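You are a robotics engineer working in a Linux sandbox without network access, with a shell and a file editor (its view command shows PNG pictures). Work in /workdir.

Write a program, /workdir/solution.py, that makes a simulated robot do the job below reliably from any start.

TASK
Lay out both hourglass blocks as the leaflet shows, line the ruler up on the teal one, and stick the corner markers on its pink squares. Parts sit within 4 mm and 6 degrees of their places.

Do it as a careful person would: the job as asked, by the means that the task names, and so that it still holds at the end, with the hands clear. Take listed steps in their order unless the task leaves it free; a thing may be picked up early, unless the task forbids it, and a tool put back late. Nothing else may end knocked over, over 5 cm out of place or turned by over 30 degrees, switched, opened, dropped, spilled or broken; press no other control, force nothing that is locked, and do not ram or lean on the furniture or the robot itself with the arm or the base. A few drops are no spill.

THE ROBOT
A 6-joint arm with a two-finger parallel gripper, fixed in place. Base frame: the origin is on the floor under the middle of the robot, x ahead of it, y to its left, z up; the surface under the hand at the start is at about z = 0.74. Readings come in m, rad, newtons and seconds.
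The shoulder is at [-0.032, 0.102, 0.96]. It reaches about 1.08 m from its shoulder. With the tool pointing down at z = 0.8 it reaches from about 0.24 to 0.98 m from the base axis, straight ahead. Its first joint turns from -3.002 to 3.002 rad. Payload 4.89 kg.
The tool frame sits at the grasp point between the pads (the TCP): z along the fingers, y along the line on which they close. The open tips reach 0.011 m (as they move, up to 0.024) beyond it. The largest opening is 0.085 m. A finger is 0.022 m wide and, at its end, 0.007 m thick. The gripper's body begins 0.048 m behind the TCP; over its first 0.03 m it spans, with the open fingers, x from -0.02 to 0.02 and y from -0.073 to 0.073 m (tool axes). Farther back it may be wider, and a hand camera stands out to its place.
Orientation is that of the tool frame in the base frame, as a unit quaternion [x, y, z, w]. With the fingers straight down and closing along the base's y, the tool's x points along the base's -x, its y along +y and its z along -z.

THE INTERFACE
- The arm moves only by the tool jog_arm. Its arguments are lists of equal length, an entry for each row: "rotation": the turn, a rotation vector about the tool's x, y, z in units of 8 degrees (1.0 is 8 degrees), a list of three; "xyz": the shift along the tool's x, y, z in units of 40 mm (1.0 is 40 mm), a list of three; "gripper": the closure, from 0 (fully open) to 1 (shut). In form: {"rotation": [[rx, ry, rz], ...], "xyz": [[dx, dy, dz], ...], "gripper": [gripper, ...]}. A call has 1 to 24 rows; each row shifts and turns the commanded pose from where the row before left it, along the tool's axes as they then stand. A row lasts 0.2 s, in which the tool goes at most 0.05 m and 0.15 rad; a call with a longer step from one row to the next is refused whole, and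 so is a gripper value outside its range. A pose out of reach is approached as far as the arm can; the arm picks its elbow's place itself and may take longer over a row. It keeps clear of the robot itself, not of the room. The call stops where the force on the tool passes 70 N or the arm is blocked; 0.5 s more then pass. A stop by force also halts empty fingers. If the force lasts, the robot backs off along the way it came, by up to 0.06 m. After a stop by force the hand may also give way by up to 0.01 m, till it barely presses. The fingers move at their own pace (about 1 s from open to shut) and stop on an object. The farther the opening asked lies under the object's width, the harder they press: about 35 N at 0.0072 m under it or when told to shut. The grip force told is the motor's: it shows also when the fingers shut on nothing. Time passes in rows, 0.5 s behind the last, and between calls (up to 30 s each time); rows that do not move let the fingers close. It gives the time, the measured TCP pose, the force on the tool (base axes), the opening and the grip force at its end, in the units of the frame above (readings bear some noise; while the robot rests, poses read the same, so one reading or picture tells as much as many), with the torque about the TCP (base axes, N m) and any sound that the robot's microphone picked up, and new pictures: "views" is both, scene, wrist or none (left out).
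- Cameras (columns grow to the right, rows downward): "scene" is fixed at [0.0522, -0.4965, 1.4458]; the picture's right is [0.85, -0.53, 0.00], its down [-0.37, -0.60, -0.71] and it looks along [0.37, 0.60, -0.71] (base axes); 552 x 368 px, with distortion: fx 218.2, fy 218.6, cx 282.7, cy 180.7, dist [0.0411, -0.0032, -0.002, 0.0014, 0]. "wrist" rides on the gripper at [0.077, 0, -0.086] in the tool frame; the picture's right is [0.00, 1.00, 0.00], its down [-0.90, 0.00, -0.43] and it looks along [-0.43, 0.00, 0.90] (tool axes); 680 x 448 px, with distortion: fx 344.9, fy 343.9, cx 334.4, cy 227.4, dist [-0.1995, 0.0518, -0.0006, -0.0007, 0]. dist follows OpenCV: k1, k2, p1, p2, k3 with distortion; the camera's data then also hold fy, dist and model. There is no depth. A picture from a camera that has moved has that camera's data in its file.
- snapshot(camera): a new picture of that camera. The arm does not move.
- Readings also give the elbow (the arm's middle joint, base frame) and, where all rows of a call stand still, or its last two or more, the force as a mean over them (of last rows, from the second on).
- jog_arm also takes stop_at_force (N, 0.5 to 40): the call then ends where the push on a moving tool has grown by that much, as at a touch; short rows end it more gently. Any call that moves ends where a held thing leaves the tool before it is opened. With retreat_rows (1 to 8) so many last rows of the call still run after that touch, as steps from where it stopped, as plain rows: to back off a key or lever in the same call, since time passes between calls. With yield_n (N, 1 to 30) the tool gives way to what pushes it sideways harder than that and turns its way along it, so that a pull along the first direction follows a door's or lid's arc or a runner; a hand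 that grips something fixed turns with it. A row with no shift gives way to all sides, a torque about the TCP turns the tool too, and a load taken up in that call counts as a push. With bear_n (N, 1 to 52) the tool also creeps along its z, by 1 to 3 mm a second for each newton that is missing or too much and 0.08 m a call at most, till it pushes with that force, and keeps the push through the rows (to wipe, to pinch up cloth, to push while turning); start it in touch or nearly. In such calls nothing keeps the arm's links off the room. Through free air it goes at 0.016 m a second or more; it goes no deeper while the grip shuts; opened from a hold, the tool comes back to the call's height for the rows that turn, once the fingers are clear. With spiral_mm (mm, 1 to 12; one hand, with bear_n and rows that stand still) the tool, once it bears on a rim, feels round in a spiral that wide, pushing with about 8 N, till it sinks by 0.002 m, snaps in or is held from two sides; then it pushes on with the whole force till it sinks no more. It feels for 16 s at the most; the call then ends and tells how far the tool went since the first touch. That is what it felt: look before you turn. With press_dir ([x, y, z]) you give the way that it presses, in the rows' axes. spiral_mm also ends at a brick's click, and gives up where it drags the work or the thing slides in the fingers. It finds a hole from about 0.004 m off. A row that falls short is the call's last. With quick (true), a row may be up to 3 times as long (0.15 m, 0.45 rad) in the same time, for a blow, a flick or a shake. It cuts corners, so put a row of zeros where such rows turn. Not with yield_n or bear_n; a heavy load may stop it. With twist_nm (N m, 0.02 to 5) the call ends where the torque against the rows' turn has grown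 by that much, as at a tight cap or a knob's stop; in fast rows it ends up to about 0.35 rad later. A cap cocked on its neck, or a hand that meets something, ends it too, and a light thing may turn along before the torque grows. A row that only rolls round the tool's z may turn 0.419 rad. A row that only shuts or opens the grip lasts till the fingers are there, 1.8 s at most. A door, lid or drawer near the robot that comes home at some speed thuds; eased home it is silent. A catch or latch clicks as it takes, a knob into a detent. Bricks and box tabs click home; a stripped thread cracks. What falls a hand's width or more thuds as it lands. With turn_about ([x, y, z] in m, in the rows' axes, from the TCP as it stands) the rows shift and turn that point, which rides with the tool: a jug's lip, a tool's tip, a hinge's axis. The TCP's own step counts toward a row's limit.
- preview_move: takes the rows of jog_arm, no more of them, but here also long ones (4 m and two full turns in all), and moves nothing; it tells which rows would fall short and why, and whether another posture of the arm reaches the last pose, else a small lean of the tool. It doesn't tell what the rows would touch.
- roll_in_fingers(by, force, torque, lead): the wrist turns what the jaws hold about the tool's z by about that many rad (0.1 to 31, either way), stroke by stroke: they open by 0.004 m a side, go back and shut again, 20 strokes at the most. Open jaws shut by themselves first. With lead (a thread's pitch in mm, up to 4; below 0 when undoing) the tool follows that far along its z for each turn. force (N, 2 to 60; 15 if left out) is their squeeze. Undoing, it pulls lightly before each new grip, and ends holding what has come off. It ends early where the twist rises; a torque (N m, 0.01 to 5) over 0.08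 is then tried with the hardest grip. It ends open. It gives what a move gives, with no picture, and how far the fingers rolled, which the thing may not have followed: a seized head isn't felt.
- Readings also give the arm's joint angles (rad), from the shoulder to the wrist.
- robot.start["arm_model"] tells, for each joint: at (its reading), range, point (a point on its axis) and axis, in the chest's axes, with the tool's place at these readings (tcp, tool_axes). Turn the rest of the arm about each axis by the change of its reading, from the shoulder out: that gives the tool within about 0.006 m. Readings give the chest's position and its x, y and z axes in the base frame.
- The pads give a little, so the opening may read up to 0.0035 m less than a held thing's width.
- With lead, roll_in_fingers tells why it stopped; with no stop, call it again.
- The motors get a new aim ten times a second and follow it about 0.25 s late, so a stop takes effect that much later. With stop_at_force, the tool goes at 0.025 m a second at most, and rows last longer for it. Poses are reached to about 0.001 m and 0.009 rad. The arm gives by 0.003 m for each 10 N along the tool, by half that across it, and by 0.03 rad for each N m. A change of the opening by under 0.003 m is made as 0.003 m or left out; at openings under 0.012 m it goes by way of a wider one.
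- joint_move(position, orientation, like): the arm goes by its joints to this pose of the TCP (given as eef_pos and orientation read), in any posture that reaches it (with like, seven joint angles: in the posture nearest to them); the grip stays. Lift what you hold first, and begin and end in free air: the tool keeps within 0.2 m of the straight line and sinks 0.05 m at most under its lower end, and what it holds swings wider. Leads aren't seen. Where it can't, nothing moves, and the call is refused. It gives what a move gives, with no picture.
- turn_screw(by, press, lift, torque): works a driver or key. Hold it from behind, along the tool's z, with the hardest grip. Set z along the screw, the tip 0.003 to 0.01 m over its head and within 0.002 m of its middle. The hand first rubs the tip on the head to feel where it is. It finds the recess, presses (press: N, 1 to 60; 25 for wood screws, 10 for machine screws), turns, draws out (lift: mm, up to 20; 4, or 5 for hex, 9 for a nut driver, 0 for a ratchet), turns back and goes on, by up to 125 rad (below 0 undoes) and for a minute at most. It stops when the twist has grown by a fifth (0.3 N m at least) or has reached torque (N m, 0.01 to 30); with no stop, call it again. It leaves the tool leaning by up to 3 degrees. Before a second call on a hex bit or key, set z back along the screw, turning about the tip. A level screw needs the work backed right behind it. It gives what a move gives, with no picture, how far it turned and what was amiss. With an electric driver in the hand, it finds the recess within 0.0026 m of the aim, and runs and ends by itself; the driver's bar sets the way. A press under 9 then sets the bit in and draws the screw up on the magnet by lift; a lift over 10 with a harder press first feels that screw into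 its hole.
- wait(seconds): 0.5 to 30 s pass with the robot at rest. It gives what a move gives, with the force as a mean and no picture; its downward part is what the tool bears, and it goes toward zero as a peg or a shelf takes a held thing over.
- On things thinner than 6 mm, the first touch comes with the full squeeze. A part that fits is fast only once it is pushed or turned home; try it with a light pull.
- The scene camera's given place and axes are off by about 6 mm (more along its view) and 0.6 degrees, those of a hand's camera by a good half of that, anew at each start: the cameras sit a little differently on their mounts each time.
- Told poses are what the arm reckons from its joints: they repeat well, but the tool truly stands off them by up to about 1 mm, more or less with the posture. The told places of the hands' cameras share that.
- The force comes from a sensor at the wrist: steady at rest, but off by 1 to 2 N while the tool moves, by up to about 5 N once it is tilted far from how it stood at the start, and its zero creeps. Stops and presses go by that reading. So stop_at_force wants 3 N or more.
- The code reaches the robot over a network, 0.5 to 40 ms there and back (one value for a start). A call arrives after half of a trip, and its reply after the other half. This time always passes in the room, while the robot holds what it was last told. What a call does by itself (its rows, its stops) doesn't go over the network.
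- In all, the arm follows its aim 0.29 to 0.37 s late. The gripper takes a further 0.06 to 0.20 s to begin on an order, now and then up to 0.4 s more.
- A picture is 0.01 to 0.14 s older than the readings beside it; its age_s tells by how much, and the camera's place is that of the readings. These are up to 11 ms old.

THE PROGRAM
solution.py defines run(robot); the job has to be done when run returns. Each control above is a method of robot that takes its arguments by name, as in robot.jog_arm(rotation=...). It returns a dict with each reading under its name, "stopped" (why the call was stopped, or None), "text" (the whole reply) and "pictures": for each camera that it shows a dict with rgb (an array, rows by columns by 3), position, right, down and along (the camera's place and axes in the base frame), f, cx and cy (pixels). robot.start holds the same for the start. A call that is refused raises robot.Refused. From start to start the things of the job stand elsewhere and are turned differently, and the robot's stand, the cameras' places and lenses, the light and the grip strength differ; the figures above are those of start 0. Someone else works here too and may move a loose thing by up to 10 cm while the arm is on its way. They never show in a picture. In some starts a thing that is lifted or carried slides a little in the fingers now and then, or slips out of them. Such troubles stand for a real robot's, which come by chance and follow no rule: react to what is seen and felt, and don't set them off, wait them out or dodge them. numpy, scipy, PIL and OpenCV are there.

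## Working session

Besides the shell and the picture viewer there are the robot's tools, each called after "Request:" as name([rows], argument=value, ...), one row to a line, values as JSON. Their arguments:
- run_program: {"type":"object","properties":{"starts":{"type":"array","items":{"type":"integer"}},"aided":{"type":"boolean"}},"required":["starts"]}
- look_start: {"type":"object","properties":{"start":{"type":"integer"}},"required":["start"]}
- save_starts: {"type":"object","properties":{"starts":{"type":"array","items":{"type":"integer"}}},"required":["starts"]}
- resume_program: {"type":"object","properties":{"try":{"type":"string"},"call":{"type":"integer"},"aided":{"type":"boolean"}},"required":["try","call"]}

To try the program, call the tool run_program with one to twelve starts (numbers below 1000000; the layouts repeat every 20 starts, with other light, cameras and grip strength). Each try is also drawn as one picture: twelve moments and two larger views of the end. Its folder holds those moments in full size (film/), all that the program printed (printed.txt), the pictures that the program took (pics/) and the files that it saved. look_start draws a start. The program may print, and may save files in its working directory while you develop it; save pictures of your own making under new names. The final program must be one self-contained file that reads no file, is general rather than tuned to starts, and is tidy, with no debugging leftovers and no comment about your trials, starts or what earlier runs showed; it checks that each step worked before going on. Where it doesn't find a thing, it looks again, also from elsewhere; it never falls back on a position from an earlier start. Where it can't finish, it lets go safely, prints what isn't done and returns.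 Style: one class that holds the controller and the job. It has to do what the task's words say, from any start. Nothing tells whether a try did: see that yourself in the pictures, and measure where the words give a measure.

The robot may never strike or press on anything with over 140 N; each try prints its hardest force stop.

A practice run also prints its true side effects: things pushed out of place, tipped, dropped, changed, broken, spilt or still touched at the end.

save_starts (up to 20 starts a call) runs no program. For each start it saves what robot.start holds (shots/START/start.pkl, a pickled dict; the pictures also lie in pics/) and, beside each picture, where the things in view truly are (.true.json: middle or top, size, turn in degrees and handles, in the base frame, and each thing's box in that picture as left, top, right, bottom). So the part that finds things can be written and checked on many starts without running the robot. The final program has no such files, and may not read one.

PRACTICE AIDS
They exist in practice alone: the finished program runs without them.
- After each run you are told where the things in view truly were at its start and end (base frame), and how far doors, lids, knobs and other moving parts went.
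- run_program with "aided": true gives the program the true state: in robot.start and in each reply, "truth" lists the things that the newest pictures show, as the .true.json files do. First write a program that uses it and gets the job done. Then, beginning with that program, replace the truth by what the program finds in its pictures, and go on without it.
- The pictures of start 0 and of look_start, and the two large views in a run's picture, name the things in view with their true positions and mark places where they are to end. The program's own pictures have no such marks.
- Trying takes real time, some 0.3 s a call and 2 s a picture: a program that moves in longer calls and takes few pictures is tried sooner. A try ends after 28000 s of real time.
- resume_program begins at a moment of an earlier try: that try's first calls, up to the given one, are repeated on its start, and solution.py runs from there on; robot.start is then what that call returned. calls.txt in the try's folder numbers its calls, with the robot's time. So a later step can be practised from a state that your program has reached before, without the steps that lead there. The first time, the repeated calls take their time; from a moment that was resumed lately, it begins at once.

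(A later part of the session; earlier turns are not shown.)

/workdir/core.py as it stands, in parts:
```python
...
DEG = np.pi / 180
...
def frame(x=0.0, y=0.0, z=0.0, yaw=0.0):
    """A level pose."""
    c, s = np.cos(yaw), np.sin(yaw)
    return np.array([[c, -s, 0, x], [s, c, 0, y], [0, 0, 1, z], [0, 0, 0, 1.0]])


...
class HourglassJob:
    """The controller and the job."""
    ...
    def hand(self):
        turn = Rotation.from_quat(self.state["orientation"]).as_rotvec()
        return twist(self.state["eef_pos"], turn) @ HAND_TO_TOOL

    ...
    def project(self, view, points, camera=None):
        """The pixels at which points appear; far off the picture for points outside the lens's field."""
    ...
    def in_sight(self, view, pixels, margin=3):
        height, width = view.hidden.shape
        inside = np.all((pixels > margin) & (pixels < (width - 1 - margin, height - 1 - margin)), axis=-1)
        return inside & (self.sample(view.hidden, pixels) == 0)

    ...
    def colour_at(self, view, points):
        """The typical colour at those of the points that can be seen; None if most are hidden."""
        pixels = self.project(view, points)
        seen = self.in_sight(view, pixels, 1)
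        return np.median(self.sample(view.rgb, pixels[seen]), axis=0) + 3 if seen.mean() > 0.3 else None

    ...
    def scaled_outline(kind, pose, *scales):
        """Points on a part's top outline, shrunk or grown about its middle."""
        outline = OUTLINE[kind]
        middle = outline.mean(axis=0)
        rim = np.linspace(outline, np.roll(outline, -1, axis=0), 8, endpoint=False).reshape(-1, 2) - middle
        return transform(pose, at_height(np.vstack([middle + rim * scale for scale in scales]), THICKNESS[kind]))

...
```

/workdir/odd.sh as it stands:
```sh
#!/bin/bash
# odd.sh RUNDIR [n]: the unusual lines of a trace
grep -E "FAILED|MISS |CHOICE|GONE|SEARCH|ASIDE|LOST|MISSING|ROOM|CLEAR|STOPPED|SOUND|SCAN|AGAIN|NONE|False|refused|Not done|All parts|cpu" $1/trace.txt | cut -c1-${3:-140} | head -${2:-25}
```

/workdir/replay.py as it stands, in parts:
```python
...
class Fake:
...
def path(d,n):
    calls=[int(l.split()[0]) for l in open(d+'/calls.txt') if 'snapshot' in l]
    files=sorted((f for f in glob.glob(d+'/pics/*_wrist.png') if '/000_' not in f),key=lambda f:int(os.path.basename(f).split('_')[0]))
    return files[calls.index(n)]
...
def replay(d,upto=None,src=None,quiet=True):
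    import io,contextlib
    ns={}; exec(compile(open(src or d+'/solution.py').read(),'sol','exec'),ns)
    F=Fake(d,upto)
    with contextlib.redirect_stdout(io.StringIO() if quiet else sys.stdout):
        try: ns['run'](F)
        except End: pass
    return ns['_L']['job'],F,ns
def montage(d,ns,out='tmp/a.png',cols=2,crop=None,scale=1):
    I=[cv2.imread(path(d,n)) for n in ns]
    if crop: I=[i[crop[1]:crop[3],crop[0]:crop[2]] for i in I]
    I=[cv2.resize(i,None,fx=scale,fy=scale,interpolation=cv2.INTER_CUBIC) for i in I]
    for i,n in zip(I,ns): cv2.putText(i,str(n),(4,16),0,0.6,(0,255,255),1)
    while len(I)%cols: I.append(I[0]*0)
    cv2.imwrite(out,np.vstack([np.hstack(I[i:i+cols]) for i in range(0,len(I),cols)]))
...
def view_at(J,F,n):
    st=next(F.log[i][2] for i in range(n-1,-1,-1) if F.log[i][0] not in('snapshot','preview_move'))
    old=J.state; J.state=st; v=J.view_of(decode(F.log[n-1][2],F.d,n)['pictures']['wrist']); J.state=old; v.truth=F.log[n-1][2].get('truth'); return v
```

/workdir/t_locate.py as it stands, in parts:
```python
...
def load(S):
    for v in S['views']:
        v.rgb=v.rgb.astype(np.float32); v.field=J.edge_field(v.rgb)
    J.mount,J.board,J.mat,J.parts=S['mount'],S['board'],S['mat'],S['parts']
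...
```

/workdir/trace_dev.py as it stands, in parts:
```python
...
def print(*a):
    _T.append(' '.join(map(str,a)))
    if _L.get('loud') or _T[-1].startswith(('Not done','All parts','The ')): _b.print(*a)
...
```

Request:
run_program(starts=[204,205,208,210,211,212,213,214,216,217,219], aided=true)

```text
start 204: the program ran to its end; ended at 535 s after 416 calls; force stops 0; side effects: none; picture: runs/015_start204/film.png
truly, at the start (base frame, m): gridded layout board middle [0.644, 0.251, 0.756], turned -45.0 degrees; white triangle patch middle [0.5, 0.423, 0.752], turned 45.0 degrees; navy triangle patch middle [0.236, 0.394, 0.752], turned -66.0 degrees; white triangle patch middle [0.798, -0.134, 0.752], turned 174.0 degrees; navy triangle patch middle [0.434, 0.163, 0.752], turned 137.0 degrees; teal triangle patch middle [0.425, 0.536, 0.752], turned -53.0 degrees; white triangle patch middle [0.661, -0.04, 0.752], turned 94.0 degrees; teal triangle patch middle [0.386, 0.333, 0.752], turned -135.0 degrees; white triangle patch middle [0.59, 0.077, 0.752], turned -45.0 degrees; knobbed square ruler middle [0.943, 0.038, 0.761], turned 25.0 degrees; white corner marker middle [0.445, 0.264, 0.752], turned -176.0 degrees; white corner marker middle [0.322, 0.424, 0.752], turned 60.0 degrees; white corner marker middle [0.342, 0.509, 0.752], turned 73.0 degrees; brown project board middle [0.605, 0.212, 0.744], turned -45.0 degrees
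truly, at the end (base frame, m): gridded layout board middle [0.644, 0.252, 0.756], turned -45.0 degrees; white triangle patch middle [0.608, 0.347, 0.764], turned -45.0 degrees; navy triangle patch middle [0.567, 0.347, 0.764], turned 45.0 degrees; white triangle patch middle [0.718, 0.196, 0.764], turned -135.0 degrees; navy triangle patch middle [0.608, 0.306, 0.764], turned -136.0 degrees; teal triangle patch middle [0.677, 0.196, 0.764], turned 135.0 degrees; white triangle patch middle [0.676, 0.238, 0.764], turned 45.0 degrees; teal triangle patch middle [0.717, 0.238, 0.764], turned -45.0 degrees; white triangle patch middle [0.567, 0.306, 0.764], turned 135.0 degrees; knobbed square ruler middle [0.697, 0.19, 0.781], turned -45.0 degrees; white corner marker middle [0.616, 0.203, 0.775], turned -135.0 degrees; white corner marker middle [0.778, 0.203, 0.775], turned 45.0 degrees; white corner marker middle [0.697, 0.122, 0.775], turned -45.0 degrees; brown project board middle [0.605, 0.212, 0.744], turned -45.0 degrees; hourglass blocks leaflet middle [0.841, 0.43, 0.873], turned -32.0 degrees
All parts are in their places.

start 205: the program ran to its end; ended at 512 s after 396 calls; force stops 0; side effects: none; picture: runs/015_start205/film.png
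truly, at the start (base frame, m): gridded layout board middle [0.538, 0.216, 0.756], turned -45.0 degrees; white triangle patch middle [0.394, 0.388, 0.752], turned 45.0 degrees; navy triangle patch middle [0.196, 0.454, 0.752], turned 106.0 degrees; white triangle patch middle [0.713, -0.179, 0.752], turned 156.0 degrees; navy triangle patch middle [0.371, 0.154, 0.752], turned -45.0 degrees; teal triangle patch middle [0.371, 0.514, 0.752], turned -126.0 degrees; white triangle patch middle [0.563, -0.045, 0.752], turned -112.0 degrees; teal triangle patch middle [0.261, 0.263, 0.752], turned -27.0 degrees; white triangle patch middle [0.484, 0.041, 0.752], turned -45.0 degrees; knobbed square ruler middle [0.834, 0.03, 0.761], turned 152.0 degrees; white corner marker middle [0.13, 0.337, 0.752], turned 40.0 degrees; brown project board middle [0.499, 0.177, 0.744], turned -45.0 degrees; hourglass blocks leaflet middle [0.681, 0.441, 0.873], turned -47.0 degrees
truly, at the end (base frame, m): gridded layout board middle [0.538, 0.216, 0.756], turned -45.0 degrees; white triangle patch middle [0.461, 0.27, 0.764], turned 135.0 degrees; navy triangle patch middle [0.461, 0.311, 0.764], turned 45.0 degrees; white triangle patch middle [0.612, 0.161, 0.764], turned -135.0 degrees; navy triangle patch middle [0.503, 0.27, 0.764], turned -135.0 degrees; teal triangle patch middle [0.571, 0.16, 0.764], turned 136.0 degrees; white triangle patch middle [0.57, 0.203, 0.764], turned 45.0 degrees; teal triangle patch middle [0.612, 0.203, 0.764], turned -45.0 degrees; white triangle patch middle [0.502, 0.312, 0.764], turned -45.0 degrees; knobbed square ruler middle [0.592, 0.154, 0.781], turned -45.0 degrees; white corner marker middle [0.51, 0.167, 0.775], turned 45.0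 degrees; white corner marker middle [0.673, 0.167, 0.775], turned 45.0 degrees; white corner marker middle [0.592, 0.086, 0.775], turned -45.0 degrees; brown project board middle [0.499, 0.177, 0.744], turned -45.0 degrees; hourglass blocks leaflet middle [0.681, 0.441, 0.873], turned -47.0 degrees
All parts are in their places.

start 208: the program ran to its end; ended at 743 s after 570 calls; force stops 0; side effects: none; picture: runs/015_start208/film.png
truly, at the start (base frame, m): gridded layout board middle [0.569, 0.254, 0.756], turned -44.0 degrees; white triangle patch middle [0.423, 0.425, 0.752], turned 46.0 degrees; navy triangle patch middle [0.182, 0.363, 0.752], turned -35.0 degrees; white triangle patch middle [0.738, -0.125, 0.752], turned -88.0 degrees; navy triangle patch middle [0.349, 0.217, 0.752], turned 152.0 degrees; teal triangle patch middle [0.421, 0.531, 0.752], turned 50.0 degrees; white triangle patch middle [0.594, -0.047, 0.752], turned 3.0 degrees; teal triangle patch middle [0.281, 0.311, 0.752], turned 42.0 degrees; white triangle patch middle [0.469, 0.107, 0.752], turned 99.0 degrees; knobbed square ruler middle [0.836, 0.038, 0.761], turned -26.0 degrees; white corner marker middle [0.255, 0.411, 0.752], turned -97.0 degrees; white corner marker middle [0.337, 0.43, 0.752], turned 44.0 degrees; white corner marker middle [0.321, 0.509, 0.752], turned -63.0 degrees; brown project board middle [0.531, 0.215, 0.744], turned -44.0 degrees; hourglass blocks leaflet middle [0.753, 0.435, 0.873], turned -53.0 degrees
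truly, at the end (base frame, m): gridded layout board middle [0.569, 0.255, 0.756], turned -44.0 degrees; white triangle patch middle [0.644, 0.2, 0.764], turned -134.0 degrees; navy triangle patch middle [0.491, 0.35, 0.764], turned 45.0 degrees; white triangle patch middle [0.602, 0.241, 0.764], turned 46.0 degrees; navy triangle patch middle [0.533, 0.309, 0.764], turned -134.0 degrees; teal triangle patch middle [0.602, 0.199, 0.764], turned 136.0 degrees; white triangle patch middle [0.491, 0.308, 0.764], turned 136.0 degrees; teal triangle patch middle [0.643, 0.242, 0.764], turned -45.0 degrees; white triangle patch middle [0.532, 0.35, 0.764], turned -44.0 degrees; knobbed square ruler middle [0.623, 0.193, 0.781], turned -44.0 degrees; white corner marker middle [0.704, 0.208, 0.775], turned -134.0 degrees; white corner marker middle [0.624, 0.125, 0.775], turned -44.0 degrees; white corner marker middle [0.542, 0.205, 0.775], turned 46.0 degrees; brown project board middle [0.531, 0.215, 0.744], turned -44.0 degrees; hourglass blocks leaflet middle [0.753, 0.435, 0.873], turned -53.0 degrees
All parts are in their places.

start 210: the program ran to its end; ended at 511 s after 419 calls; force stops 0; side effects: none; picture: runs/015_start210/film.png
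truly, at the start (base frame, m): gridded layout board middle [0.68, 0.286, 0.756], turned -45.0 degrees; white triangle patch middle [0.536, 0.458, 0.752], turned 45.0 degrees; navy triangle patch middle [0.355, 0.434, 0.752], turned -135.0 degrees; white triangle patch middle [0.878, -0.104, 0.752], turned 1.0 degrees; navy triangle patch middle [0.483, 0.184, 0.752], turned -77.0 degrees; teal triangle patch middle [0.471, 0.644, 0.752], turned 100.0 degrees; white triangle patch middle [0.71, -0.001, 0.752], turned 58.0 degrees; teal triangle patch middle [0.398, 0.339, 0.752], turned 130.0 degrees; white triangle patch middle [0.585, 0.116, 0.752], turned 30.0 degrees; knobbed square ruler middle [0.969, 0.107, 0.761], turned 27.0 degrees; white corner marker middle [0.298, 0.491, 0.752], turned 49.0 degrees; white corner marker middle [0.378, 0.588, 0.749], turned -41.0 degrees; white corner marker middle [0.45, 0.517, 0.752], turned 158.0 degrees
truly, at the end (base frame, m): gridded layout board middle [0.68, 0.287, 0.756], turned -45.0 degrees; white triangle patch middle [0.602, 0.341, 0.764], turned 135.0 degrees; navy triangle patch middle [0.644, 0.342, 0.764], turned -135.0 degrees; white triangle patch middle [0.643, 0.383, 0.764], turned -45.0 degrees; navy triangle patch middle [0.602, 0.382, 0.764], turned 45.0 degrees; teal triangle patch middle [0.712, 0.231, 0.764], turned 135.0 degrees; white triangle patch middle [0.754, 0.232, 0.764], turned -134.0 degrees; teal triangle patch middle [0.753, 0.273, 0.764], turned -45.0 degrees; white triangle patch middle [0.712, 0.273, 0.764], turned 45.0 degrees; knobbed square ruler middle [0.733, 0.226, 0.781], turned -45.0 degrees; white corner marker middle [0.734, 0.157, 0.775], turned 45.0 degrees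; white corner marker middle [0.653, 0.239, 0.775], turned -135.0 degrees; white corner marker middle [0.814, 0.239, 0.775], turned 135.0 degrees; brown project board middle [0.641, 0.248, 0.744], turned -45.0 degrees; hourglass blocks leaflet middle [0.805, 0.52, 0.873], turned -50.0 degrees
All parts are in their places.

start 211: the program ran to its end; ended at 2008 s after 1507 calls; force stops 0; side effects: none; picture: runs/015_start211/film.png
truly, at the start (base frame, m): gridded layout board middle [0.604, 0.223, 0.756], turned -44.0 degrees; white triangle patch middle [0.458, 0.394, 0.752], turned 46.0 degrees; navy triangle patch middle [0.372, 0.567, 0.752], turned -149.0 degrees; white triangle patch middle [0.738, -0.17, 0.752], turned -153.0 degrees; navy triangle patch middle [0.376, 0.163, 0.752], turned -120.0 degrees; teal triangle patch middle [0.392, 0.458, 0.752], turned 46.0 degrees; white triangle patch middle [0.649, -0.08, 0.752], turned 3.0 degrees; teal triangle patch middle [0.335, 0.331, 0.752], turned -61.0 degrees; white triangle patch middle [0.51, 0.0, 0.749], turned -79.0 degrees; knobbed square ruler middle [0.906, 0.032, 0.761], turned -172.0 degrees; white corner marker middle [0.299, 0.264, 0.752], turned -12.0 degrees; white corner marker middle [0.524, 0.438, 0.752], turned 142.0 degrees; brown project board middle [0.566, 0.184, 0.744], turned -44.0 degrees
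truly, at the end (base frame, m): gridded layout board middle [0.604, 0.224, 0.756], turned -44.0 degrees; white triangle patch middle [0.636, 0.21, 0.764], turned 46.0 degrees; navy triangle patch middle [0.526, 0.318, 0.764], turned 46.0 degrees; white triangle patch middle [0.679, 0.169, 0.764], turned -134.0 degrees; navy triangle patch middle [0.568, 0.277, 0.764], turned -134.0 degrees; teal triangle patch middle [0.677, 0.211, 0.764], turned -45.0 degrees; white triangle patch middle [0.567, 0.319, 0.764], turned -44.0 degrees; teal triangle patch middle [0.637, 0.168, 0.764], turned 137.0 degrees; white triangle patch middle [0.526, 0.277, 0.764], turned 136.0 degrees; knobbed square ruler middle [0.659, 0.162, 0.781], turned -44.0 degrees; white corner marker middle [0.739, 0.176, 0.775], turned 46.0 degrees; white corner marker middle [0.66, 0.095, 0.775], turned 136.0 degrees; white corner marker middle [0.524, 0.438, 0.752], turned 142.0 degrees; brown project board middle [0.566, 0.184, 0.744], turned -44.0 degrees; hourglass blocks leaflet middle [0.74, 0.417, 0.873], turned -45.0 degrees
Not done: corner marker 3.

start 212: the program ran to its end; ended at 537 s after 418 calls; force stops 0; side effects: none; picture: runs/015_start212/film.png
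truly, at the start (base frame, m): gridded layout board middle [0.578, 0.246, 0.756], turned -45.0 degrees; white triangle patch middle [0.435, 0.418, 0.752], turned 45.0 degrees; navy triangle patch middle [0.201, 0.368, 0.752], turned -35.0 degrees; white triangle patch middle [0.732, -0.133, 0.752], turned 163.0 degrees; navy triangle patch middle [0.418, 0.159, 0.752], turned -27.0 degrees; teal triangle patch middle [0.37, 0.485, 0.752], turned 45.0 degrees; white triangle patch middle [0.618, -0.049, 0.752], turned 135.0 degrees; teal triangle patch middle [0.32, 0.329, 0.752], turned -135.0 degrees; white triangle patch middle [0.522, 0.047, 0.752], turned 108.0 degrees; knobbed square ruler middle [0.832, 0.054, 0.761], turned 36.0 degrees; white corner marker middle [0.265, 0.387, 0.752], turned 136.0 degrees; white corner marker middle [0.237, 0.49, 0.752], turned 172.0 degrees; white corner marker middle [0.342, 0.586, 0.752], turned -131.0 degrees; brown project board middle [0.539, 0.207, 0.744], turned -45.0 degrees
truly, at the end (base frame, m): gridded layout board middle [0.579, 0.246, 0.756], turned -45.0 degrees; white triangle patch middle [0.543, 0.343, 0.764], turned -46.0 degrees; navy triangle patch middle [0.502, 0.342, 0.764], turned 45.0 degrees; white triangle patch middle [0.501, 0.301, 0.764], turned 135.0 degrees; navy triangle patch middle [0.543, 0.3, 0.764], turned -135.0 degrees; teal triangle patch middle [0.611, 0.191, 0.764], turned 134.0 degrees; white triangle patch middle [0.652, 0.191, 0.764], turned -136.0 degrees; teal triangle patch middle [0.652, 0.232, 0.764], turned -46.0 degrees; white triangle patch middle [0.611, 0.233, 0.764], turned 45.0 degrees; knobbed square ruler middle [0.631, 0.185, 0.781], turned -45.0 degrees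; white corner marker middle [0.711, 0.198, 0.775], turned 135.0 degrees; white corner marker middle [0.631, 0.117, 0.775], turned 45.0 degrees; white corner marker middle [0.55, 0.199, 0.775], turned -135.0 degrees; brown project board middle [0.539, 0.207, 0.744], turned -45.0 degrees; hourglass blocks leaflet middle [0.712, 0.458, 0.873], turned -48.0 degrees
All parts are in their places.

start 213: the program ran to its end; ended at 568 s after 436 calls; force stops 0; side effects: none; picture: runs/015_start213/film.png
truly, at the start (base frame, m): gridded layout board middle [0.655, 0.245, 0.756], turned -46.0 degrees; white triangle patch middle [0.513, 0.419, 0.752], turned 44.0 degrees; navy triangle patch middle [0.248, 0.38, 0.752], turned -85.0 degrees; white triangle patch middle [0.763, -0.121, 0.752], turned 14.0 degrees; navy triangle patch middle [0.487, 0.186, 0.752], turned -46.0 degrees; teal triangle patch middle [0.447, 0.485, 0.752], turned 44.0 degrees; white triangle patch middle [0.665, -0.029, 0.752], turned 14.0 degrees; teal triangle patch middle [0.397, 0.33, 0.752], turned -136.0 degrees; white triangle patch middle [0.563, 0.078, 0.752], turned -63.0 degrees; knobbed square ruler middle [0.913, -0.001, 0.761], turned -46.0 degrees; white corner marker middle [0.435, 0.276, 0.752], turned 118.0 degrees; white corner marker middle [0.315, 0.486, 0.752], turned -11.0 degrees; white corner marker middle [0.339, 0.271, 0.752], turned -4.0 degrees
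truly, at the end (base frame, m): gridded layout board middle [0.655, 0.246, 0.756], turned -46.0 degrees; white triangle patch middle [0.578, 0.3, 0.764], turned 135.0 degrees; navy triangle patch middle [0.619, 0.301, 0.764], turned -136.0 degrees; white triangle patch middle [0.619, 0.343, 0.764], turned -45.0 degrees; navy triangle patch middle [0.578, 0.342, 0.764], turned 45.0 degrees; teal triangle patch middle [0.686, 0.19, 0.764], turned 135.0 degrees; white triangle patch middle [0.728, 0.189, 0.764], turned -136.0 degrees; teal triangle patch middle [0.728, 0.232, 0.764], turned -46.0 degrees; white triangle patch middle [0.687, 0.232, 0.764], turned 44.0 degrees; knobbed square ruler middle [0.707, 0.184, 0.781], turned -46.0 degrees; white corner marker middle [0.706, 0.117, 0.775], turned 44.0 degrees; white corner marker middle [0.625, 0.198, 0.775], turned -45.0 degrees; white corner marker middle [0.787, 0.196, 0.775], turned 44.0 degrees; brown project board middle [0.615, 0.207, 0.744], turned -46.0 degrees; hourglass blocks leaflet middle [0.795, 0.462, 0.873], turned -44.0 degrees
All parts are in their places.

start 214: the program ran to its end; ended at 835 s after 632 calls; force stops 0; side effects: none; picture: runs/015_start214/film.png
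truly, at the start (base frame, m): gridded layout board middle [0.609, 0.286, 0.756], turned -45.0 degrees; white triangle patch middle [0.465, 0.458, 0.752], turned 45.0 degrees; navy triangle patch middle [0.284, 0.434, 0.752], turned -135.0 degrees; white triangle patch middle [0.787, -0.076, 0.752], turned -10.0 degrees; navy triangle patch middle [0.402, 0.242, 0.752], turned -134.0 degrees; teal triangle patch middle [0.383, 0.588, 0.752], turned 161.0 degrees; white triangle patch middle [0.69, 0.043, 0.752], turned -116.0 degrees; teal triangle patch middle [0.35, 0.368, 0.752], turned -135.0 degrees; white triangle patch middle [0.535, 0.092, 0.752], turned -69.0 degrees; knobbed square ruler middle [0.92, 0.088, 0.761], turned -175.0 degrees; white corner marker middle [0.297, 0.542, 0.752], turned -25.0 degrees; white corner marker middle [0.188, 0.455, 0.752], turned -116.0 degrees; white corner marker middle [0.188, 0.398, 0.749], turned 40.0 degrees; brown project board middle [0.57, 0.247, 0.744], turned -45.0 degrees
truly, at the end (base frame, m): gridded layout board middle [0.609, 0.287, 0.756], turned -45.0 degrees; white triangle patch middle [0.683, 0.231, 0.764], turned -135.0 degrees; navy triangle patch middle [0.573, 0.341, 0.764], turned -136.0 degrees; white triangle patch middle [0.531, 0.341, 0.764], turned 135.0 degrees; navy triangle patch middle [0.532, 0.384, 0.764], turned 45.0 degrees; teal triangle patch middle [0.641, 0.232, 0.764], turned 135.0 degrees; white triangle patch middle [0.574, 0.382, 0.764], turned -45.0 degrees; teal triangle patch middle [0.683, 0.273, 0.764], turned -45.0 degrees; white triangle patch middle [0.641, 0.274, 0.764], turned 45.0 degrees; knobbed square ruler middle [0.662, 0.225, 0.781], turned -45.0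 degrees; white corner marker middle [0.297, 0.542, 0.752], turned -25.0 degrees; white corner marker middle [0.188, 0.455, 0.752], turned -116.0 degrees; white corner marker middle [0.188, 0.398, 0.749], turned 40.0 degrees; brown project board middle [0.57, 0.248, 0.744], turned -45.0 degrees; hourglass blocks leaflet middle [0.8, 0.461, 0.873], turned -34.0 degrees
Not done: the teal back patch of block 2, the teal front patch of block 2, corner marker 1, corner marker 2, corner marker 3.

start 216: the program ran to its end; ended at 579 s after 466 calls; force stops 0; side effects: none; picture: runs/015_start216/film.png
truly, at the start (base frame, m): gridded layout board middle [0.68, 0.216, 0.756], turned -45.0 degrees; white triangle patch middle [0.434, 0.557, 0.752], turned -177.0 degrees; navy triangle patch middle [0.355, 0.363, 0.752], turned -135.0 degrees; white triangle patch middle [0.809, -0.154, 0.752], turned -107.0 degrees; navy triangle patch middle [0.527, 0.144, 0.752], turned 45.0 degrees; teal triangle patch middle [0.47, 0.453, 0.752], turned 45.0 degrees; white triangle patch middle [0.722, -0.091, 0.752], turned 53.0 degrees; teal triangle patch middle [0.425, 0.221, 0.752], turned 166.0 degrees; white triangle patch middle [0.608, 0.035, 0.752], turned 170.0 degrees; knobbed square ruler middle [0.894, 0.02, 0.761], turned -45.0 degrees; white corner marker middle [0.257, 0.345, 0.752], turned -91.0 degrees; white corner marker middle [0.367, 0.285, 0.752], turned 23.0 degrees; white corner marker middle [0.536, 0.513, 0.749], turned -74.0 degrees
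truly, at the end (base frame, m): gridded layout board middle [0.68, 0.216, 0.756], turned -45.0 degrees; white triangle patch middle [0.753, 0.161, 0.764], turned -135.0 degrees; navy triangle patch middle [0.644, 0.271, 0.764], turned -135.0 degrees; white triangle patch middle [0.643, 0.312, 0.764], turned -45.0 degrees; navy triangle patch middle [0.602, 0.312, 0.764], turned 45.0 degrees; teal triangle patch middle [0.711, 0.161, 0.764], turned 135.0 degrees; white triangle patch middle [0.712, 0.203, 0.764], turned 45.0 degrees; teal triangle patch middle [0.753, 0.202, 0.764], turned -45.0 degrees; white triangle patch middle [0.602, 0.27, 0.764], turned 135.0 degrees; knobbed square ruler middle [0.732, 0.155, 0.781], turned -45.0 degrees; white corner marker middle [0.733, 0.088, 0.775], turned -134.0 degrees; white corner marker middle [0.813, 0.168, 0.775], turned 45.0 degrees; white corner marker middle [0.652, 0.166, 0.775], turned -45.0 degrees; brown project board middle [0.641, 0.177, 0.744], turned -45.0 degrees; hourglass blocks leaflet middle [0.903, 0.361, 0.873], turned -40.0 degrees
All parts are in their places.

start 217: the program ran to its end; ended at 501 s after 398 calls; force stops 0; side effects: none; picture: runs/015_start217/film.png
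truly, at the start (base frame, m): gridded layout board middle [0.609, 0.286, 0.756], turned -45.0 degrees; white triangle patch middle [0.427, 0.49, 0.752], turned -143.0 degrees; navy triangle patch middle [0.231, 0.448, 0.752], turned -18.0 degrees; white triangle patch middle [0.734, -0.108, 0.752], turned -67.0 degrees; navy triangle patch middle [0.436, 0.199, 0.752], turned -21.0 degrees; teal triangle patch middle [0.392, 0.625, 0.752], turned 62.0 degrees; white triangle patch middle [0.649, -0.021, 0.752], turned -128.0 degrees; teal triangle patch middle [0.35, 0.368, 0.752], turned -135.0 degrees; white triangle patch middle [0.541, 0.117, 0.752], turned 33.0 degrees; knobbed square ruler middle [0.876, 0.016, 0.761], turned -107.0 degrees; white corner marker middle [0.391, 0.327, 0.752], turned -141.0 degrees; white corner marker middle [0.281, 0.564, 0.749], turned 141.0 degrees; white corner marker middle [0.294, 0.523, 0.752], turned 31.0 degrees; brown project board middle [0.57, 0.247, 0.744], turned -45.0 degrees
truly, at the end (base frame, m): gridded layout board middle [0.609, 0.287, 0.756], turned -45.0 degrees; white triangle patch middle [0.683, 0.231, 0.764], turned -135.0 degrees; navy triangle patch middle [0.531, 0.383, 0.764], turned 45.0 degrees; white triangle patch middle [0.531, 0.341, 0.764], turned 135.0 degrees; navy triangle patch middle [0.573, 0.341, 0.764], turned -135.0 degrees; teal triangle patch middle [0.682, 0.273, 0.764], turned -45.0 degrees; white triangle patch middle [0.641, 0.273, 0.764], turned 45.0 degrees; teal triangle patch middle [0.641, 0.231, 0.764], turned 135.0 degrees; white triangle patch middle [0.573, 0.382, 0.764], turned -45.0 degrees; knobbed square ruler middle [0.662, 0.225, 0.781], turned -45.0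 degrees; white corner marker middle [0.742, 0.237, 0.775], turned -135.0 degrees; white corner marker middle [0.58, 0.238, 0.775], turned 44.0 degrees; white corner marker middle [0.662, 0.157, 0.775], turned 45.0 degrees; brown project board middle [0.57, 0.248, 0.744], turned -45.0 degrees; hourglass blocks leaflet middle [0.731, 0.498, 0.873], turned -47.0 degrees
All parts are in their places.

start 219: the program ran to its end; ended at 552 s after 441 calls; force stops 0; side effects: none; picture: runs/015_start219/film.png
truly, at the start (base frame, m): gridded layout board middle [0.644, 0.251, 0.756], turned -45.0 degrees; white triangle patch middle [0.5, 0.423, 0.752], turned 45.0 degrees; navy triangle patch middle [0.279, 0.345, 0.752], turned 30.0 degrees; white triangle patch middle [0.83, -0.143, 0.752], turned -97.0 degrees; navy triangle patch middle [0.415, 0.215, 0.752], turned 92.0 degrees; teal triangle patch middle [0.435, 0.489, 0.752], turned 45.0 degrees; white triangle patch middle [0.651, -0.046, 0.752], turned 24.0 degrees; teal triangle patch middle [0.386, 0.333, 0.752], turned -135.0 degrees; white triangle patch middle [0.505, 0.077, 0.749], turned -93.0 degrees; knobbed square ruler middle [0.938, 0.008, 0.761], turned -180.0 degrees; white corner marker middle [0.433, 0.577, 0.752], turned 136.0 degrees; white corner marker middle [0.317, 0.498, 0.752], turned -123.0 degrees; white corner marker middle [0.533, 0.519, 0.749], turned -87.0 degrees; brown project board middle [0.605, 0.212, 0.744], turned -45.0 degrees
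truly, at the end (base frame, m): gridded layout board middle [0.644, 0.252, 0.756], turned -45.0 degrees; white triangle patch middle [0.677, 0.238, 0.764], turned 45.0 degrees; navy triangle patch middle [0.567, 0.348, 0.764], turned 45.0 degrees; white triangle patch middle [0.567, 0.305, 0.764], turned 135.0 degrees; navy triangle patch middle [0.608, 0.306, 0.764], turned -135.0 degrees; teal triangle patch middle [0.718, 0.238, 0.764], turned -45.0 degrees; white triangle patch middle [0.609, 0.348, 0.764], turned -45.0 degrees; teal triangle patch middle [0.677, 0.197, 0.764], turned 135.0 degrees; white triangle patch middle [0.718, 0.195, 0.764], turned -135.0 degrees; knobbed square ruler middle [0.698, 0.191, 0.781], turned -45.0 degrees; white corner marker middle [0.778, 0.204, 0.775], turned 135.0 degrees; white corner marker middle [0.698, 0.123, 0.775], turned 134.0 degrees; white corner marker middle [0.617, 0.205, 0.775], turned -135.0 degrees; brown project board middle [0.605, 0.212, 0.744], turned -45.0 degrees; hourglass blocks leaflet middle [0.834, 0.415, 0.873], turned -35.0 degrees
All parts are in their places.
```

```bash
cd /workdir; for s in 204 205 208 210 212 213 216 217 219; do echo == $s; ./odd.sh runs/015_start$s 14 130 | grep -v "All parts"; done; echo == 214; ./odd.sh runs/015_start214 14 130;  echo == 211; ./odd.sh runs/015_start211 24 130
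```

```text
== 204
 347 #266 pick FAILED (425.1 535.6 748.1 y-53.4 t0.0) w 71.8
 352 #272 sight teal patch GONE
 356 #275 scan SCAN w-m[-148,-132,0] p-r[362,61,1] w-m[-397,-32,0] w-m[-350,-106,2] t-p[-339,-23,0]
cpu 31 s, pictures 85
== 205
cpu 25 s, pictures 79
== 208
   STOPPED 41 stopped in row 12: the held thing left the tool; the commanded pose is now the measured one [-0.8, -0.2, -0.2]
  58 #41 hover FAILED
  60 #44 scan SCAN w-p[-225,23,-3] w-p[31,-176,-1] t-p[-244,-160,-2] n-p[-132,-180,0] w-p[227,-198,-1] p-r[342,32,0] w-p[386,-153,
   STOPPED 94 stopped in row 24: the held thing left the tool; the commanded pose is now the measured one [-0.6, 0.1, 0.4]
 122 #94 hover FAILED
 129 #100 scan SCAN w-p[-229,21,-10] t-p[-244,-160,-2] n-p[-132,-180,0] w-p[227,-198,-1] p-r[342,32,0] w-p[386,-153,0] t-p[-299,97
 321 #248 make_room ROOM
 321 #248 pick FAILED (383.8 514.9 747.8 y49.6 t0.0) w 0.0
 324 #254 sight teal patch GONE
 328 #257 scan SCAN w-p[-229,21,-10] t-p[-244,-160,-2] p-r[342,32,0] w-m[-337,-106,-3] w-m[-355,9,1] w-m[-288,-37,-3] t-p[-299,95,
 442 #342 make_room ROOM
 442 #342 pick FAILED (383.8 514.9 747.8 y49.6 t0.0) w 0.0
 446 #348 sight teal patch GONE
 449 #351 scan SCAN p-r[342,32,0] w-m[-337,-106,-3] w-m[-356,10,1] w-m[-288,-37,-2] t-p[-299,95,-1]
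== 210
  82 #59 follow MISS [ 0.2  0.4 -4.2]
  83 #62 follow MISS [ 0.6 -0.  -3.5]
  85 #65 follow MISS [-0.2  0.7 -3.7]
  86 #67 follow MISS [-0.1  0.8 -4. ]
  87 #68 follow MISS [-0.3  0.7 -3.7]
  89 #69 follow MISS [ 0.2  0.6 -4. ]
  91 #70 follow MISS [ 0.2  0.5 -3.9]
  92 #71 follow MISS [-0.3  0.8 -3.9]
 280 #225 follow MISS [-0.4 -0.4 -3.5]
 285 #230 follow MISS [-2.4 -0.3 -3.7]
 287 #233 follow MISS [-1.8 -0.4 -3.1]
 291 #236 follow MISS [-2.1  0.1 -4.1]
 292 #238 follow MISS [-1.5  0.6 -3.6]
 293 #239 follow MISS [-1.9  0.6 -3.5]
== 212
   STOPPED 209 stopped in row 12: the held thing left the tool; the commanded pose is now the measured one [-0.2, 0.2, 0.2]
 270 #209 hover FAILED
 276 #215 scan SCAN w-p[236,-181,-1] p-r[315,43,1] t-p[-317,23,-1] w-m[-321,-121,3] w-m[-415,-68,1] w-m[-409,76,0] t-p[-40,-28,20]
cpu 28 s, pictures 84
== 213
   STOPPED 314 stopped in row 7: the held thing left the tool; the commanded pose is now the measured one [0.3, 0.0, 0.1]
 412 #314 hover FAILED
 419 #320 scan SCAN w-m[-238,-208,1] w-m[-174,-135,0] w-m[-411,-73,0] p-r[262,5,1]
   STOPPED 382 stopped in row 7: the held thing left the tool; the commanded pose is now the measured one [0.0, 0.2, 0.1]
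 497 #382 hover FAILED
 500 #385 scan SCAN w-m[-411,-73,0] w-m[-135,-122,0]
cpu 35 s, pictures 88
== 216
 487 #396 scan SCAN 
 500 #402 scan SCAN 
 508 #408 scan SCAN 
 512 #411 scan SCAN 
 516 #414 scan SCAN w-m[-310,107,-6]
 523 #421 first_in_reach CHOICE turn 0 lean -24 gap 8 off 0 w 19
 547 #436 set_aside ASIDE
cpu 59 s, pictures 96
== 217
cpu 27 s, pictures 79
== 219
 290 #232 first_in_reach CHOICE turn 180 lean 10 gap 8 off 0 w 55
 494 #392 first_in_reach CHOICE turn 22 lean -17 gap 8 off 0 w 25
cpu 35 s, pictures 88
== 214
 422 #339 measure MISSING the teal back patch of block 2
 422 #339 measure MISSING the teal front patch of block 2
 447 #358 scan SCAN w-m[-401,-42,2] w-m[-418,-181,-1]
 456 #361 scan SCAN w-m[-401,-42,0] w-m[-418,-181,-1]
 464 #367 scan SCAN w-m[-401,-42,0] w-m[-416,-180,0] w-m[-376,-219,-4]
 470 #370 scan SCAN w-m[-401,-42,0] w-m[-416,-181,1] w-m[-376,-219,-4]
 473 #373 scan SCAN w-m[-401,-42,1] w-m[-416,-181,1] w-m[-376,-219,-4]
 479 #376 scan SCAN w-m[-401,-42,1] w-m[-416,-181,1] w-m[-376,-219,-4]
 487 #382 scan SCAN w-m[-401,-42,1] w-m[-416,-181,1] w-m[-376,-219,-4]
 491 #385 scan SCAN w-m[-401,-42,1] w-m[-416,-181,1] w-m[-376,-219,-4]
 494 #390 scan SCAN w-m[-401,-42,1] w-m[-416,-181,1] w-m[-376,-219,-4]
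 500 #396 scan SCAN w-m[-401,-42,1] w-m[-416,-181,1] w-m[-376,-219,-4]
 511 #402 scan SCAN w-m[-401,-42,1] w-m[-416,-181,1] w-m[-376,-219,-4]
 519 #408 scan SCAN w-m[-401,-42,1] w-m[-416,-181,1] w-m[-376,-219,-4]
== 211
 170 #133 first_in_reach CHOICE turn 180 lean 8 gap 8 off 0 w 55
 262 #204 pick FAILED (334.8 330.6 747.9 y-60.6 t0.0) w 71.5
 267 #210 sight teal patch GONE
 271 #213 scan SCAN w-m[-247,-183,0] p-r[349,72,1] w-p[370,-191,-2] t-p[-317,23,-1] w-m[-391,-165,0] w-m[-204,101,-1] t-p[-350,-77
   STOPPED 299 stopped in row 2: the held thing left the tool; the commanded pose is now the measured one [-0.4, 0.2, 0.7]
 382 #299 lower LOST
 389 #305 scan SCAN w-m[-247,-183,0] p-r[349,72,1] w-m[-391,-165,0] w-m[-204,101,-1] t-p[61,-43,13]
 392 #308 scan SCAN w-m[-247,-183,0] p-r[349,72,1] w-m[-391,-165,0] w-m[-204,101,-1] t-p[61,-43,13]
 515 #408 pick FAILED (523.7 437.4 747.9 y-38.0 t0.0) w 35.1
 520 #414 pick FAILED (523.7 437.5 747.9 y-37.9 t0.0) w 35.1
 547 #433 scan SCAN w-m[-209,98,0]
 553 #436 scan SCAN w-m[-205,103,-2]
 561 #442 scan SCAN w-m[-205,103,-2]
 568 #445 scan SCAN w-m[-205,103,-2]
 572 #448 scan SCAN w-m[-205,103,-2]
 577 #451 scan SCAN w-m[-205,103,-2]
 586 #457 scan SCAN w-m[-205,103,-2]
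 592 #460 scan SCAN w-m[-205,103,-2]
 595 #465 scan SCAN w-m[-205,103,-2]
 603 #471 scan SCAN w-m[-205,103,-2]
 612 #477 pick FAILED (523.5 437.2 747.9 y-37.9 t0.0) w 35.1
 637 #492 scan SCAN w-m[-209,98,0]
 647 #498 scan SCAN w-m[-205,104,-2]
 654 #504 scan SCAN w-m[-205,104,-2]
```

```bash
cd /workdir && python3 - <<'E'
from replay import *
def snaps(d,a,b): return [int(l.split()[0]) for l in open(d+'/calls.txt') if 'snapshot' in l and a<=int(l.split()[0])<=b]
print(snaps('runs/015_start211',398,414),snaps('runs/015_start214',325,340),snaps('runs/015_start208',236,258))
I=[]
for d,n in (('runs/015_start211',snaps('runs/015_start211',398,408)[-1]),('runs/015_start211',snaps('runs/015_start211',398,408)[-2]),('runs/015_start214',339),('runs/015_start208',snaps('runs/015_start208',236,248)[-1])):
    i=cv2.imread(path(d,n)); cv2.putText(i,d[-3:]+' '+str(n),(4,16),0,0.6,(0,255,255),1); I.append(i)
cv2.imwrite('tmp/a.png',np.vstack([np.hstack(I[:2]),np.hstack(I[2:])]))
E
sed -n '/#40[0-9]/,/#414/p' runs/015_start211/trace.txt | cut -c1-150 | head -12;  sed -n '/#23[5-9]/,/#257/p' runs/015_start208/trace.txt | cut -c1-150 | head -22
```

```text
[402, 405, 408, 411, 414] [331, 339] [237, 240, 251, 254, 257]
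 510 #402 inspect 4:-0.4,-0.2,0.3 5:-0.7,-1.2,0.1 6:-0.1,0.7,0.1 7:-0.2,-0.5,1.1 8:0.5,0.5,-0.0 9:-0.5,-0.6,0.0 10:-0.5,1.3,0.3 B(603.2 222.6 759.9 y-
 515 #408 sight white marker (523.7 437.4 747.9 y-38.0 t0.0)
 515 #408 pick FAILED (523.7 437.4 747.9 y-38.0 t0.0) w 35.1
 520 #414 sight white marker (523.7 437.5 747.9 y-37.9 t0.0)
```

View /workdir/tmp/a.png

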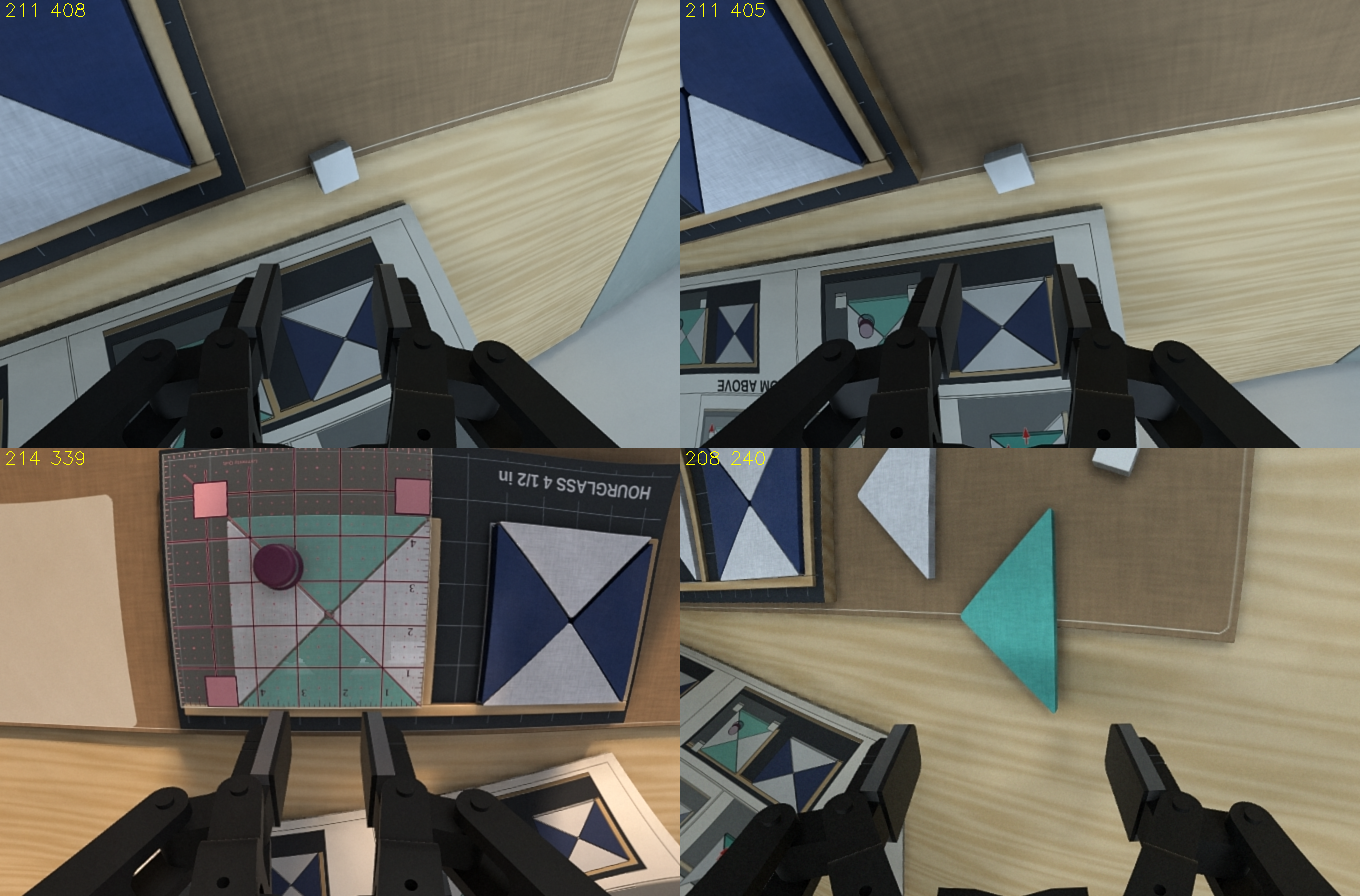

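```bash
cd /workdir && cat > tmp/t4.py <<'E'
import pickle,glob,numpy as np
seen={}
for d in sorted(glob.glob('runs/01[0245]_*')):
    try: st,L=pickle.load(open(d+'/log.pkl','rb'))
    except Exception: continue
    T=[t for k,kw,o in L[:30] for t in o.get('truth') or []]
    b=next(t for t in T if 'layout' in t['name']); l=next((t for t in T if 'leaflet' in t['name']),None)
    y=np.radians(b['yaw']); R=np.array([[np.cos(y),np.sin(y)],[-np.sin(y),np.cos(y)]])
    uv=R@(np.array(l['centre'][:2])-b['centre'][:2]); a=np.radians(l['yaw']-b['yaw']); Q=np.array([[np.cos(a),-np.sin(a)],[np.sin(a),np.cos(a)]])
    seen[int(d.split('start')[1])%20]=(uv*1000,np.degrees(a),[(uv+Q@(s*.21,-.0965))*1000 for s in(-1,1)])
for k,v in sorted(seen.items()): print(k,v[0].round(),round(v[1]),np.round(v[2]).tolist())
E
python3 tmp/t4.py; grep -n "#2[345][0-9]" runs/015_start208/trace.txt | cut -c1-140; grep -n "#3[345][0-9]" runs/015_start208/trace.txt | cut -c1-140
```

```text
0 [-20. 249.] 0 [[-230.0, 152.0], [190.0, 152.0]]
1 [-47. 250.] -8 [[-268.0, 183.0], [148.0, 125.0]]
3 [-16. 246.] 5 [[-216.0, 132.0], [202.0, 168.0]]
4 [ 13. 266.] 13 [[-170.0, 125.0], [239.0, 219.0]]
5 [-58. 260.] -2 [[-271.0, 171.0], [149.0, 156.0]]
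6 [-25. 230.] -4 [[-241.0, 148.0], [178.0, 119.0]]
7 [  8. 255.] -6 [[-211.0, 181.0], [207.0, 137.0]]
8 [  7. 258.] -9 [[-216.0, 196.0], [199.0, 130.0]]
9 [ 84. 243.] 0 [[-126.0, 146.0], [294.0, 146.0]]
10 [-77. 254.] -5 [[-295.0, 176.0], [124.0, 139.0]]
11 [-37. 234.] -1 [[-249.0, 141.0], [171.0, 134.0]]
12 [-55. 245.] -3 [[-270.0, 159.0], [150.0, 137.0]]
13 [-59. 251.] 2 [[-265.0, 148.0], [154.0, 162.0]]
14 [ 11. 259.] 11 [[-176.0, 124.0], [236.0, 204.0]]
15 [ 54. 241.] 2 [[-153.0, 137.0], [267.0, 152.0]]
16 [ 55. 260.] 5 [[-146.0, 146.0], [273.0, 182.0]]
17 [-64. 236.] -2 [[-277.0, 147.0], [143.0, 132.0]]
18 [-50. 237.] -3 [[-265.0, 152.0], [154.0, 130.0]]
19 [ 18. 250.] 10 [[-172.0, 119.0], [242.0, 192.0]]
49: 301 #231 slide True [-6.7 11.7]
50: 303 #234 inspect 4:0.3,0.5,0.1 B(569.0 254.3 759.8 y-44.2 t0.0)
51: 308 #240 sight teal patch (420.6 530.7 747.8 y49.6 t0.0)
52: 321 #248 slide True [-36.7 -15.8]
53: 321 #248 make_room ROOM
54: 321 #248 pick FAILED (383.8 514.9 747.8 y49.6 t0.0) w 0.0
55: 324 #254 sight teal patch GONE
56: 328 #257 scan SCAN w-p[-229,21,-10] t-p[-244,-160,-2] p-r[342,32,0] w-m[-337,-106,-3] w-m[-355,9,1] w-m[-288,-37,-3] t-p[-299,95,-1]
70: 427 #330 inspect 4:0.1,0.4,0.1 5:-0.9,0.1,-0.2 6:0.3,0.4,-0.3 B(568.8 254.4 759.8 y-44.2 t0.0)
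71: 431 #336 sight teal patch (420.5 530.7 747.8 y49.6 t0.0)
72: 442 #342 slide True [-36.7 -15.8]
73: 442 #342 make_room ROOM
74: 442 #342 pick FAILED (383.8 514.9 747.8 y49.6 t0.0) w 0.0
75: 446 #348 sight teal patch GONE
76: 449 #351 scan SCAN p-r[342,32,0] w-m[-337,-106,-3] w-m[-356,10,1] w-m[-288,-37,-2] t-p[-299,95,-1]
77: 459 #356 follow MISS [ 1.1 -1.  -4.7]
```

```bash
cd /workdir && cat > tmp/t5.py <<'E'
import sys; sys.path.insert(0,'.')
from core import *
import replay,pickle,glob
np.set_printoptions(precision=2,suppress=True,linewidth=170)
ALL={}
for d in sorted(glob.glob('runs/01[245]_*')):
    try: F=replay.Fake(d)
    except Exception: continue
    J=HourglassJob(SimpleNamespace(start=F.start)); A={}
    snaps=[i+1 for i,(k,kw,o) in enumerate(F.log) if k=='snapshot'][:90]
    for n in snaps[6:9]+snaps[9::3]:
        v=replay.view_at(J,F,n); R=[t for t in v.truth or [] if 'ruler' in t['name'] and t['centre'][2]>0.775]
        for t in v.truth or []:
            if 'patch' in t['name'] and t['tilt']<3 and t['centre'][2]<0.77:
                pose=frame(*t['centre'][:2],t['centre'][2]-0.004,t['yaw']*DEG); pts=J.scaled_outline('patch',pose,0.2,0.45)
                if not J.in_sight(v,J.project(v,pts)).all(): continue
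                if v.hand[2,3]<0.83: continue
                c=J.colour_at(v,pts); under=any(np.linalg.norm(np.subtract(r['centre'],t['centre'])[:2])<0.09 for r in R)
                A.setdefault(t['name'][:4]+'*'*under,[]).append((np.log(c[1]/c[0]),np.log(c[2]/c[1]),c[2]))
    print(d[5:].ljust(13),' | '.join('%s g%.2f..%.2f b%.2f..%.2f B%d'%(k,*np.percentile(np.array(a)[:,0],[2,98]),*np.percentile(np.array(a)[:,1],[2,98]),np.percentile(np.array(a)[:,2],2)) for k,a in sorted(A.items()) if k!='whit*'))
E
python3 tmp/t5.py
```

```text
012_start1    navy g0.22..0.28 b0.43..0.47 B81 | teal g0.57..0.74 b-0.04..-0.03 B131 | teal* g0.47..0.49 b-0.03..-0.01 B131 | whit g0.03..0.04 b0.04..0.05 B151
012_start15   navy g0.17..0.27 b0.44..0.52 B67 | teal g0.62..0.70 b-0.06..-0.00 B130 | teal* g0.32..0.39 b-0.05..-0.01 B121 | whit g-0.06..0.01 b0.01..0.09 B160
012_start6    navy g0.30..0.34 b0.48..0.51 B96 | teal g0.75..0.78 b0.00..0.01 B165 | whit g0.01..0.09 b0.05..0.09 B189
012_start7    navy g0.19..0.28 b0.40..0.47 B84 | teal g0.61..0.77 b-0.08..-0.03 B128 | teal* g0.51..0.53 b-0.04..-0.02 B131 | whit g0.01..0.06 b0.00..0.04 B184
014_start1    navy g0.23..0.27 b0.43..0.47 B86 | teal g0.60..0.75 b-0.03..-0.03 B123 | teal* g0.47..0.49 b-0.02..-0.01 B122 | whit g0.03..0.04 b0.04..0.05 B151
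014_start18   navy g0.32..0.35 b0.54..0.56 B106 | teal g0.75..0.81 b0.04..0.05 B160 | teal* g0.54..0.57 b0.06..0.06 B153 | whit g0.07..0.10 b0.03..0.12 B210
014_start6    navy g0.29..0.33 b0.48..0.51 B96 | teal g0.76..0.80 b0.01..0.01 B158 | teal* g0.51..0.53 b0.02..0.03 B152 | whit g0.01..0.08 b0.05..0.09 B180
014_start9    navy g0.29..0.35 b0.45..0.50 B88 | teal g0.73..0.78 b-0.01..-0.00 B153 | teal* g0.55..0.57 b-0.00..0.00 B152 | whit g0.07..0.09 b0.05..0.07 B177
015_start204  navy g0.24..0.28 b0.48..0.50 B103 | teal g0.68..0.73 b-0.01..0.00 B156 | teal* g0.48..0.50 b-0.01..0.00 B161 | whit g-0.00..0.04 b-0.00..0.06 B197
015_start205  navy g0.31..0.36 b0.50..0.54 B95 | teal g0.77..0.80 b0.02..0.03 B161 | teal* g0.54..0.59 b0.03..0.05 B131 | whit g0.08..0.09 b0.08..0.11 B165
015_start208  navy g0.27..0.32 b0.43..0.49 B86 | teal g0.73..0.78 b-0.03..-0.02 B142 | whit g0.06..0.07 b0.04..0.06 B153
015_start210  navy g0.33..0.36 b0.59..0.62 B111 | teal g0.78..0.82 b0.10..0.11 B179 | teal* g0.56..0.60 b0.11..0.12 B159 | whit g0.07..0.12 b0.00..0.18 B202
015_start211  navy g0.34..0.38 b0.53..0.55 B91 | teal g0.80..0.85 b0.03..0.04 B133 | teal* g0.58..0.62 b0.05..0.06 B139 | whit g0.11..0.12 b0.07..0.12 B180
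015_start212  navy g0.32..0.35 b0.50..0.52 B104 | teal g0.74..0.81 b-0.00..0.01 B138 | teal* g0.53..0.57 b0.02..0.03 B157 | whit g0.04..0.10 b0.01..0.08 B187
015_start213  navy g0.29..0.33 b0.49..0.52 B89 | teal g0.75..0.77 b0.00..0.01 B150 | teal* g0.54..0.56 b0.01..0.03 B134 | whit g0.06..0.08 b0.07..0.09 B179
015_start214  navy g0.15..0.27 b0.39..0.50 B62 | teal g0.64..0.72 b-0.06..-0.03 B101 | teal* g0.24..0.31 b-0.05..-0.01 B111 | whit g-0.08..0.01 b-0.04..0.06 B146
015_start216  navy g0.26..0.29 b0.48..0.51 B93 | teal g0.70..0.74 b-0.00..0.01 B145 | teal* g0.35..0.41 b0.00..0.01 B149 | whit g-0.01..0.05 b0.01..0.08 B187
015_start217  navy g0.20..0.26 b0.45..0.50 B99 | teal g0.64..0.71 b-0.02..-0.01 B165 | teal* g0.46..0.50 b-0.02..0.01 B158 | whit g-0.01..0.01 b0.01..0.06 B183
015_start219  navy g0.30..0.33 b0.49..0.52 B88 | teal g0.75..0.79 b0.00..0.01 B138 | teal* g0.50..0.56 b0.01..0.02 B136 | whit g0.07..0.08 b0.07..0.08 B167
```

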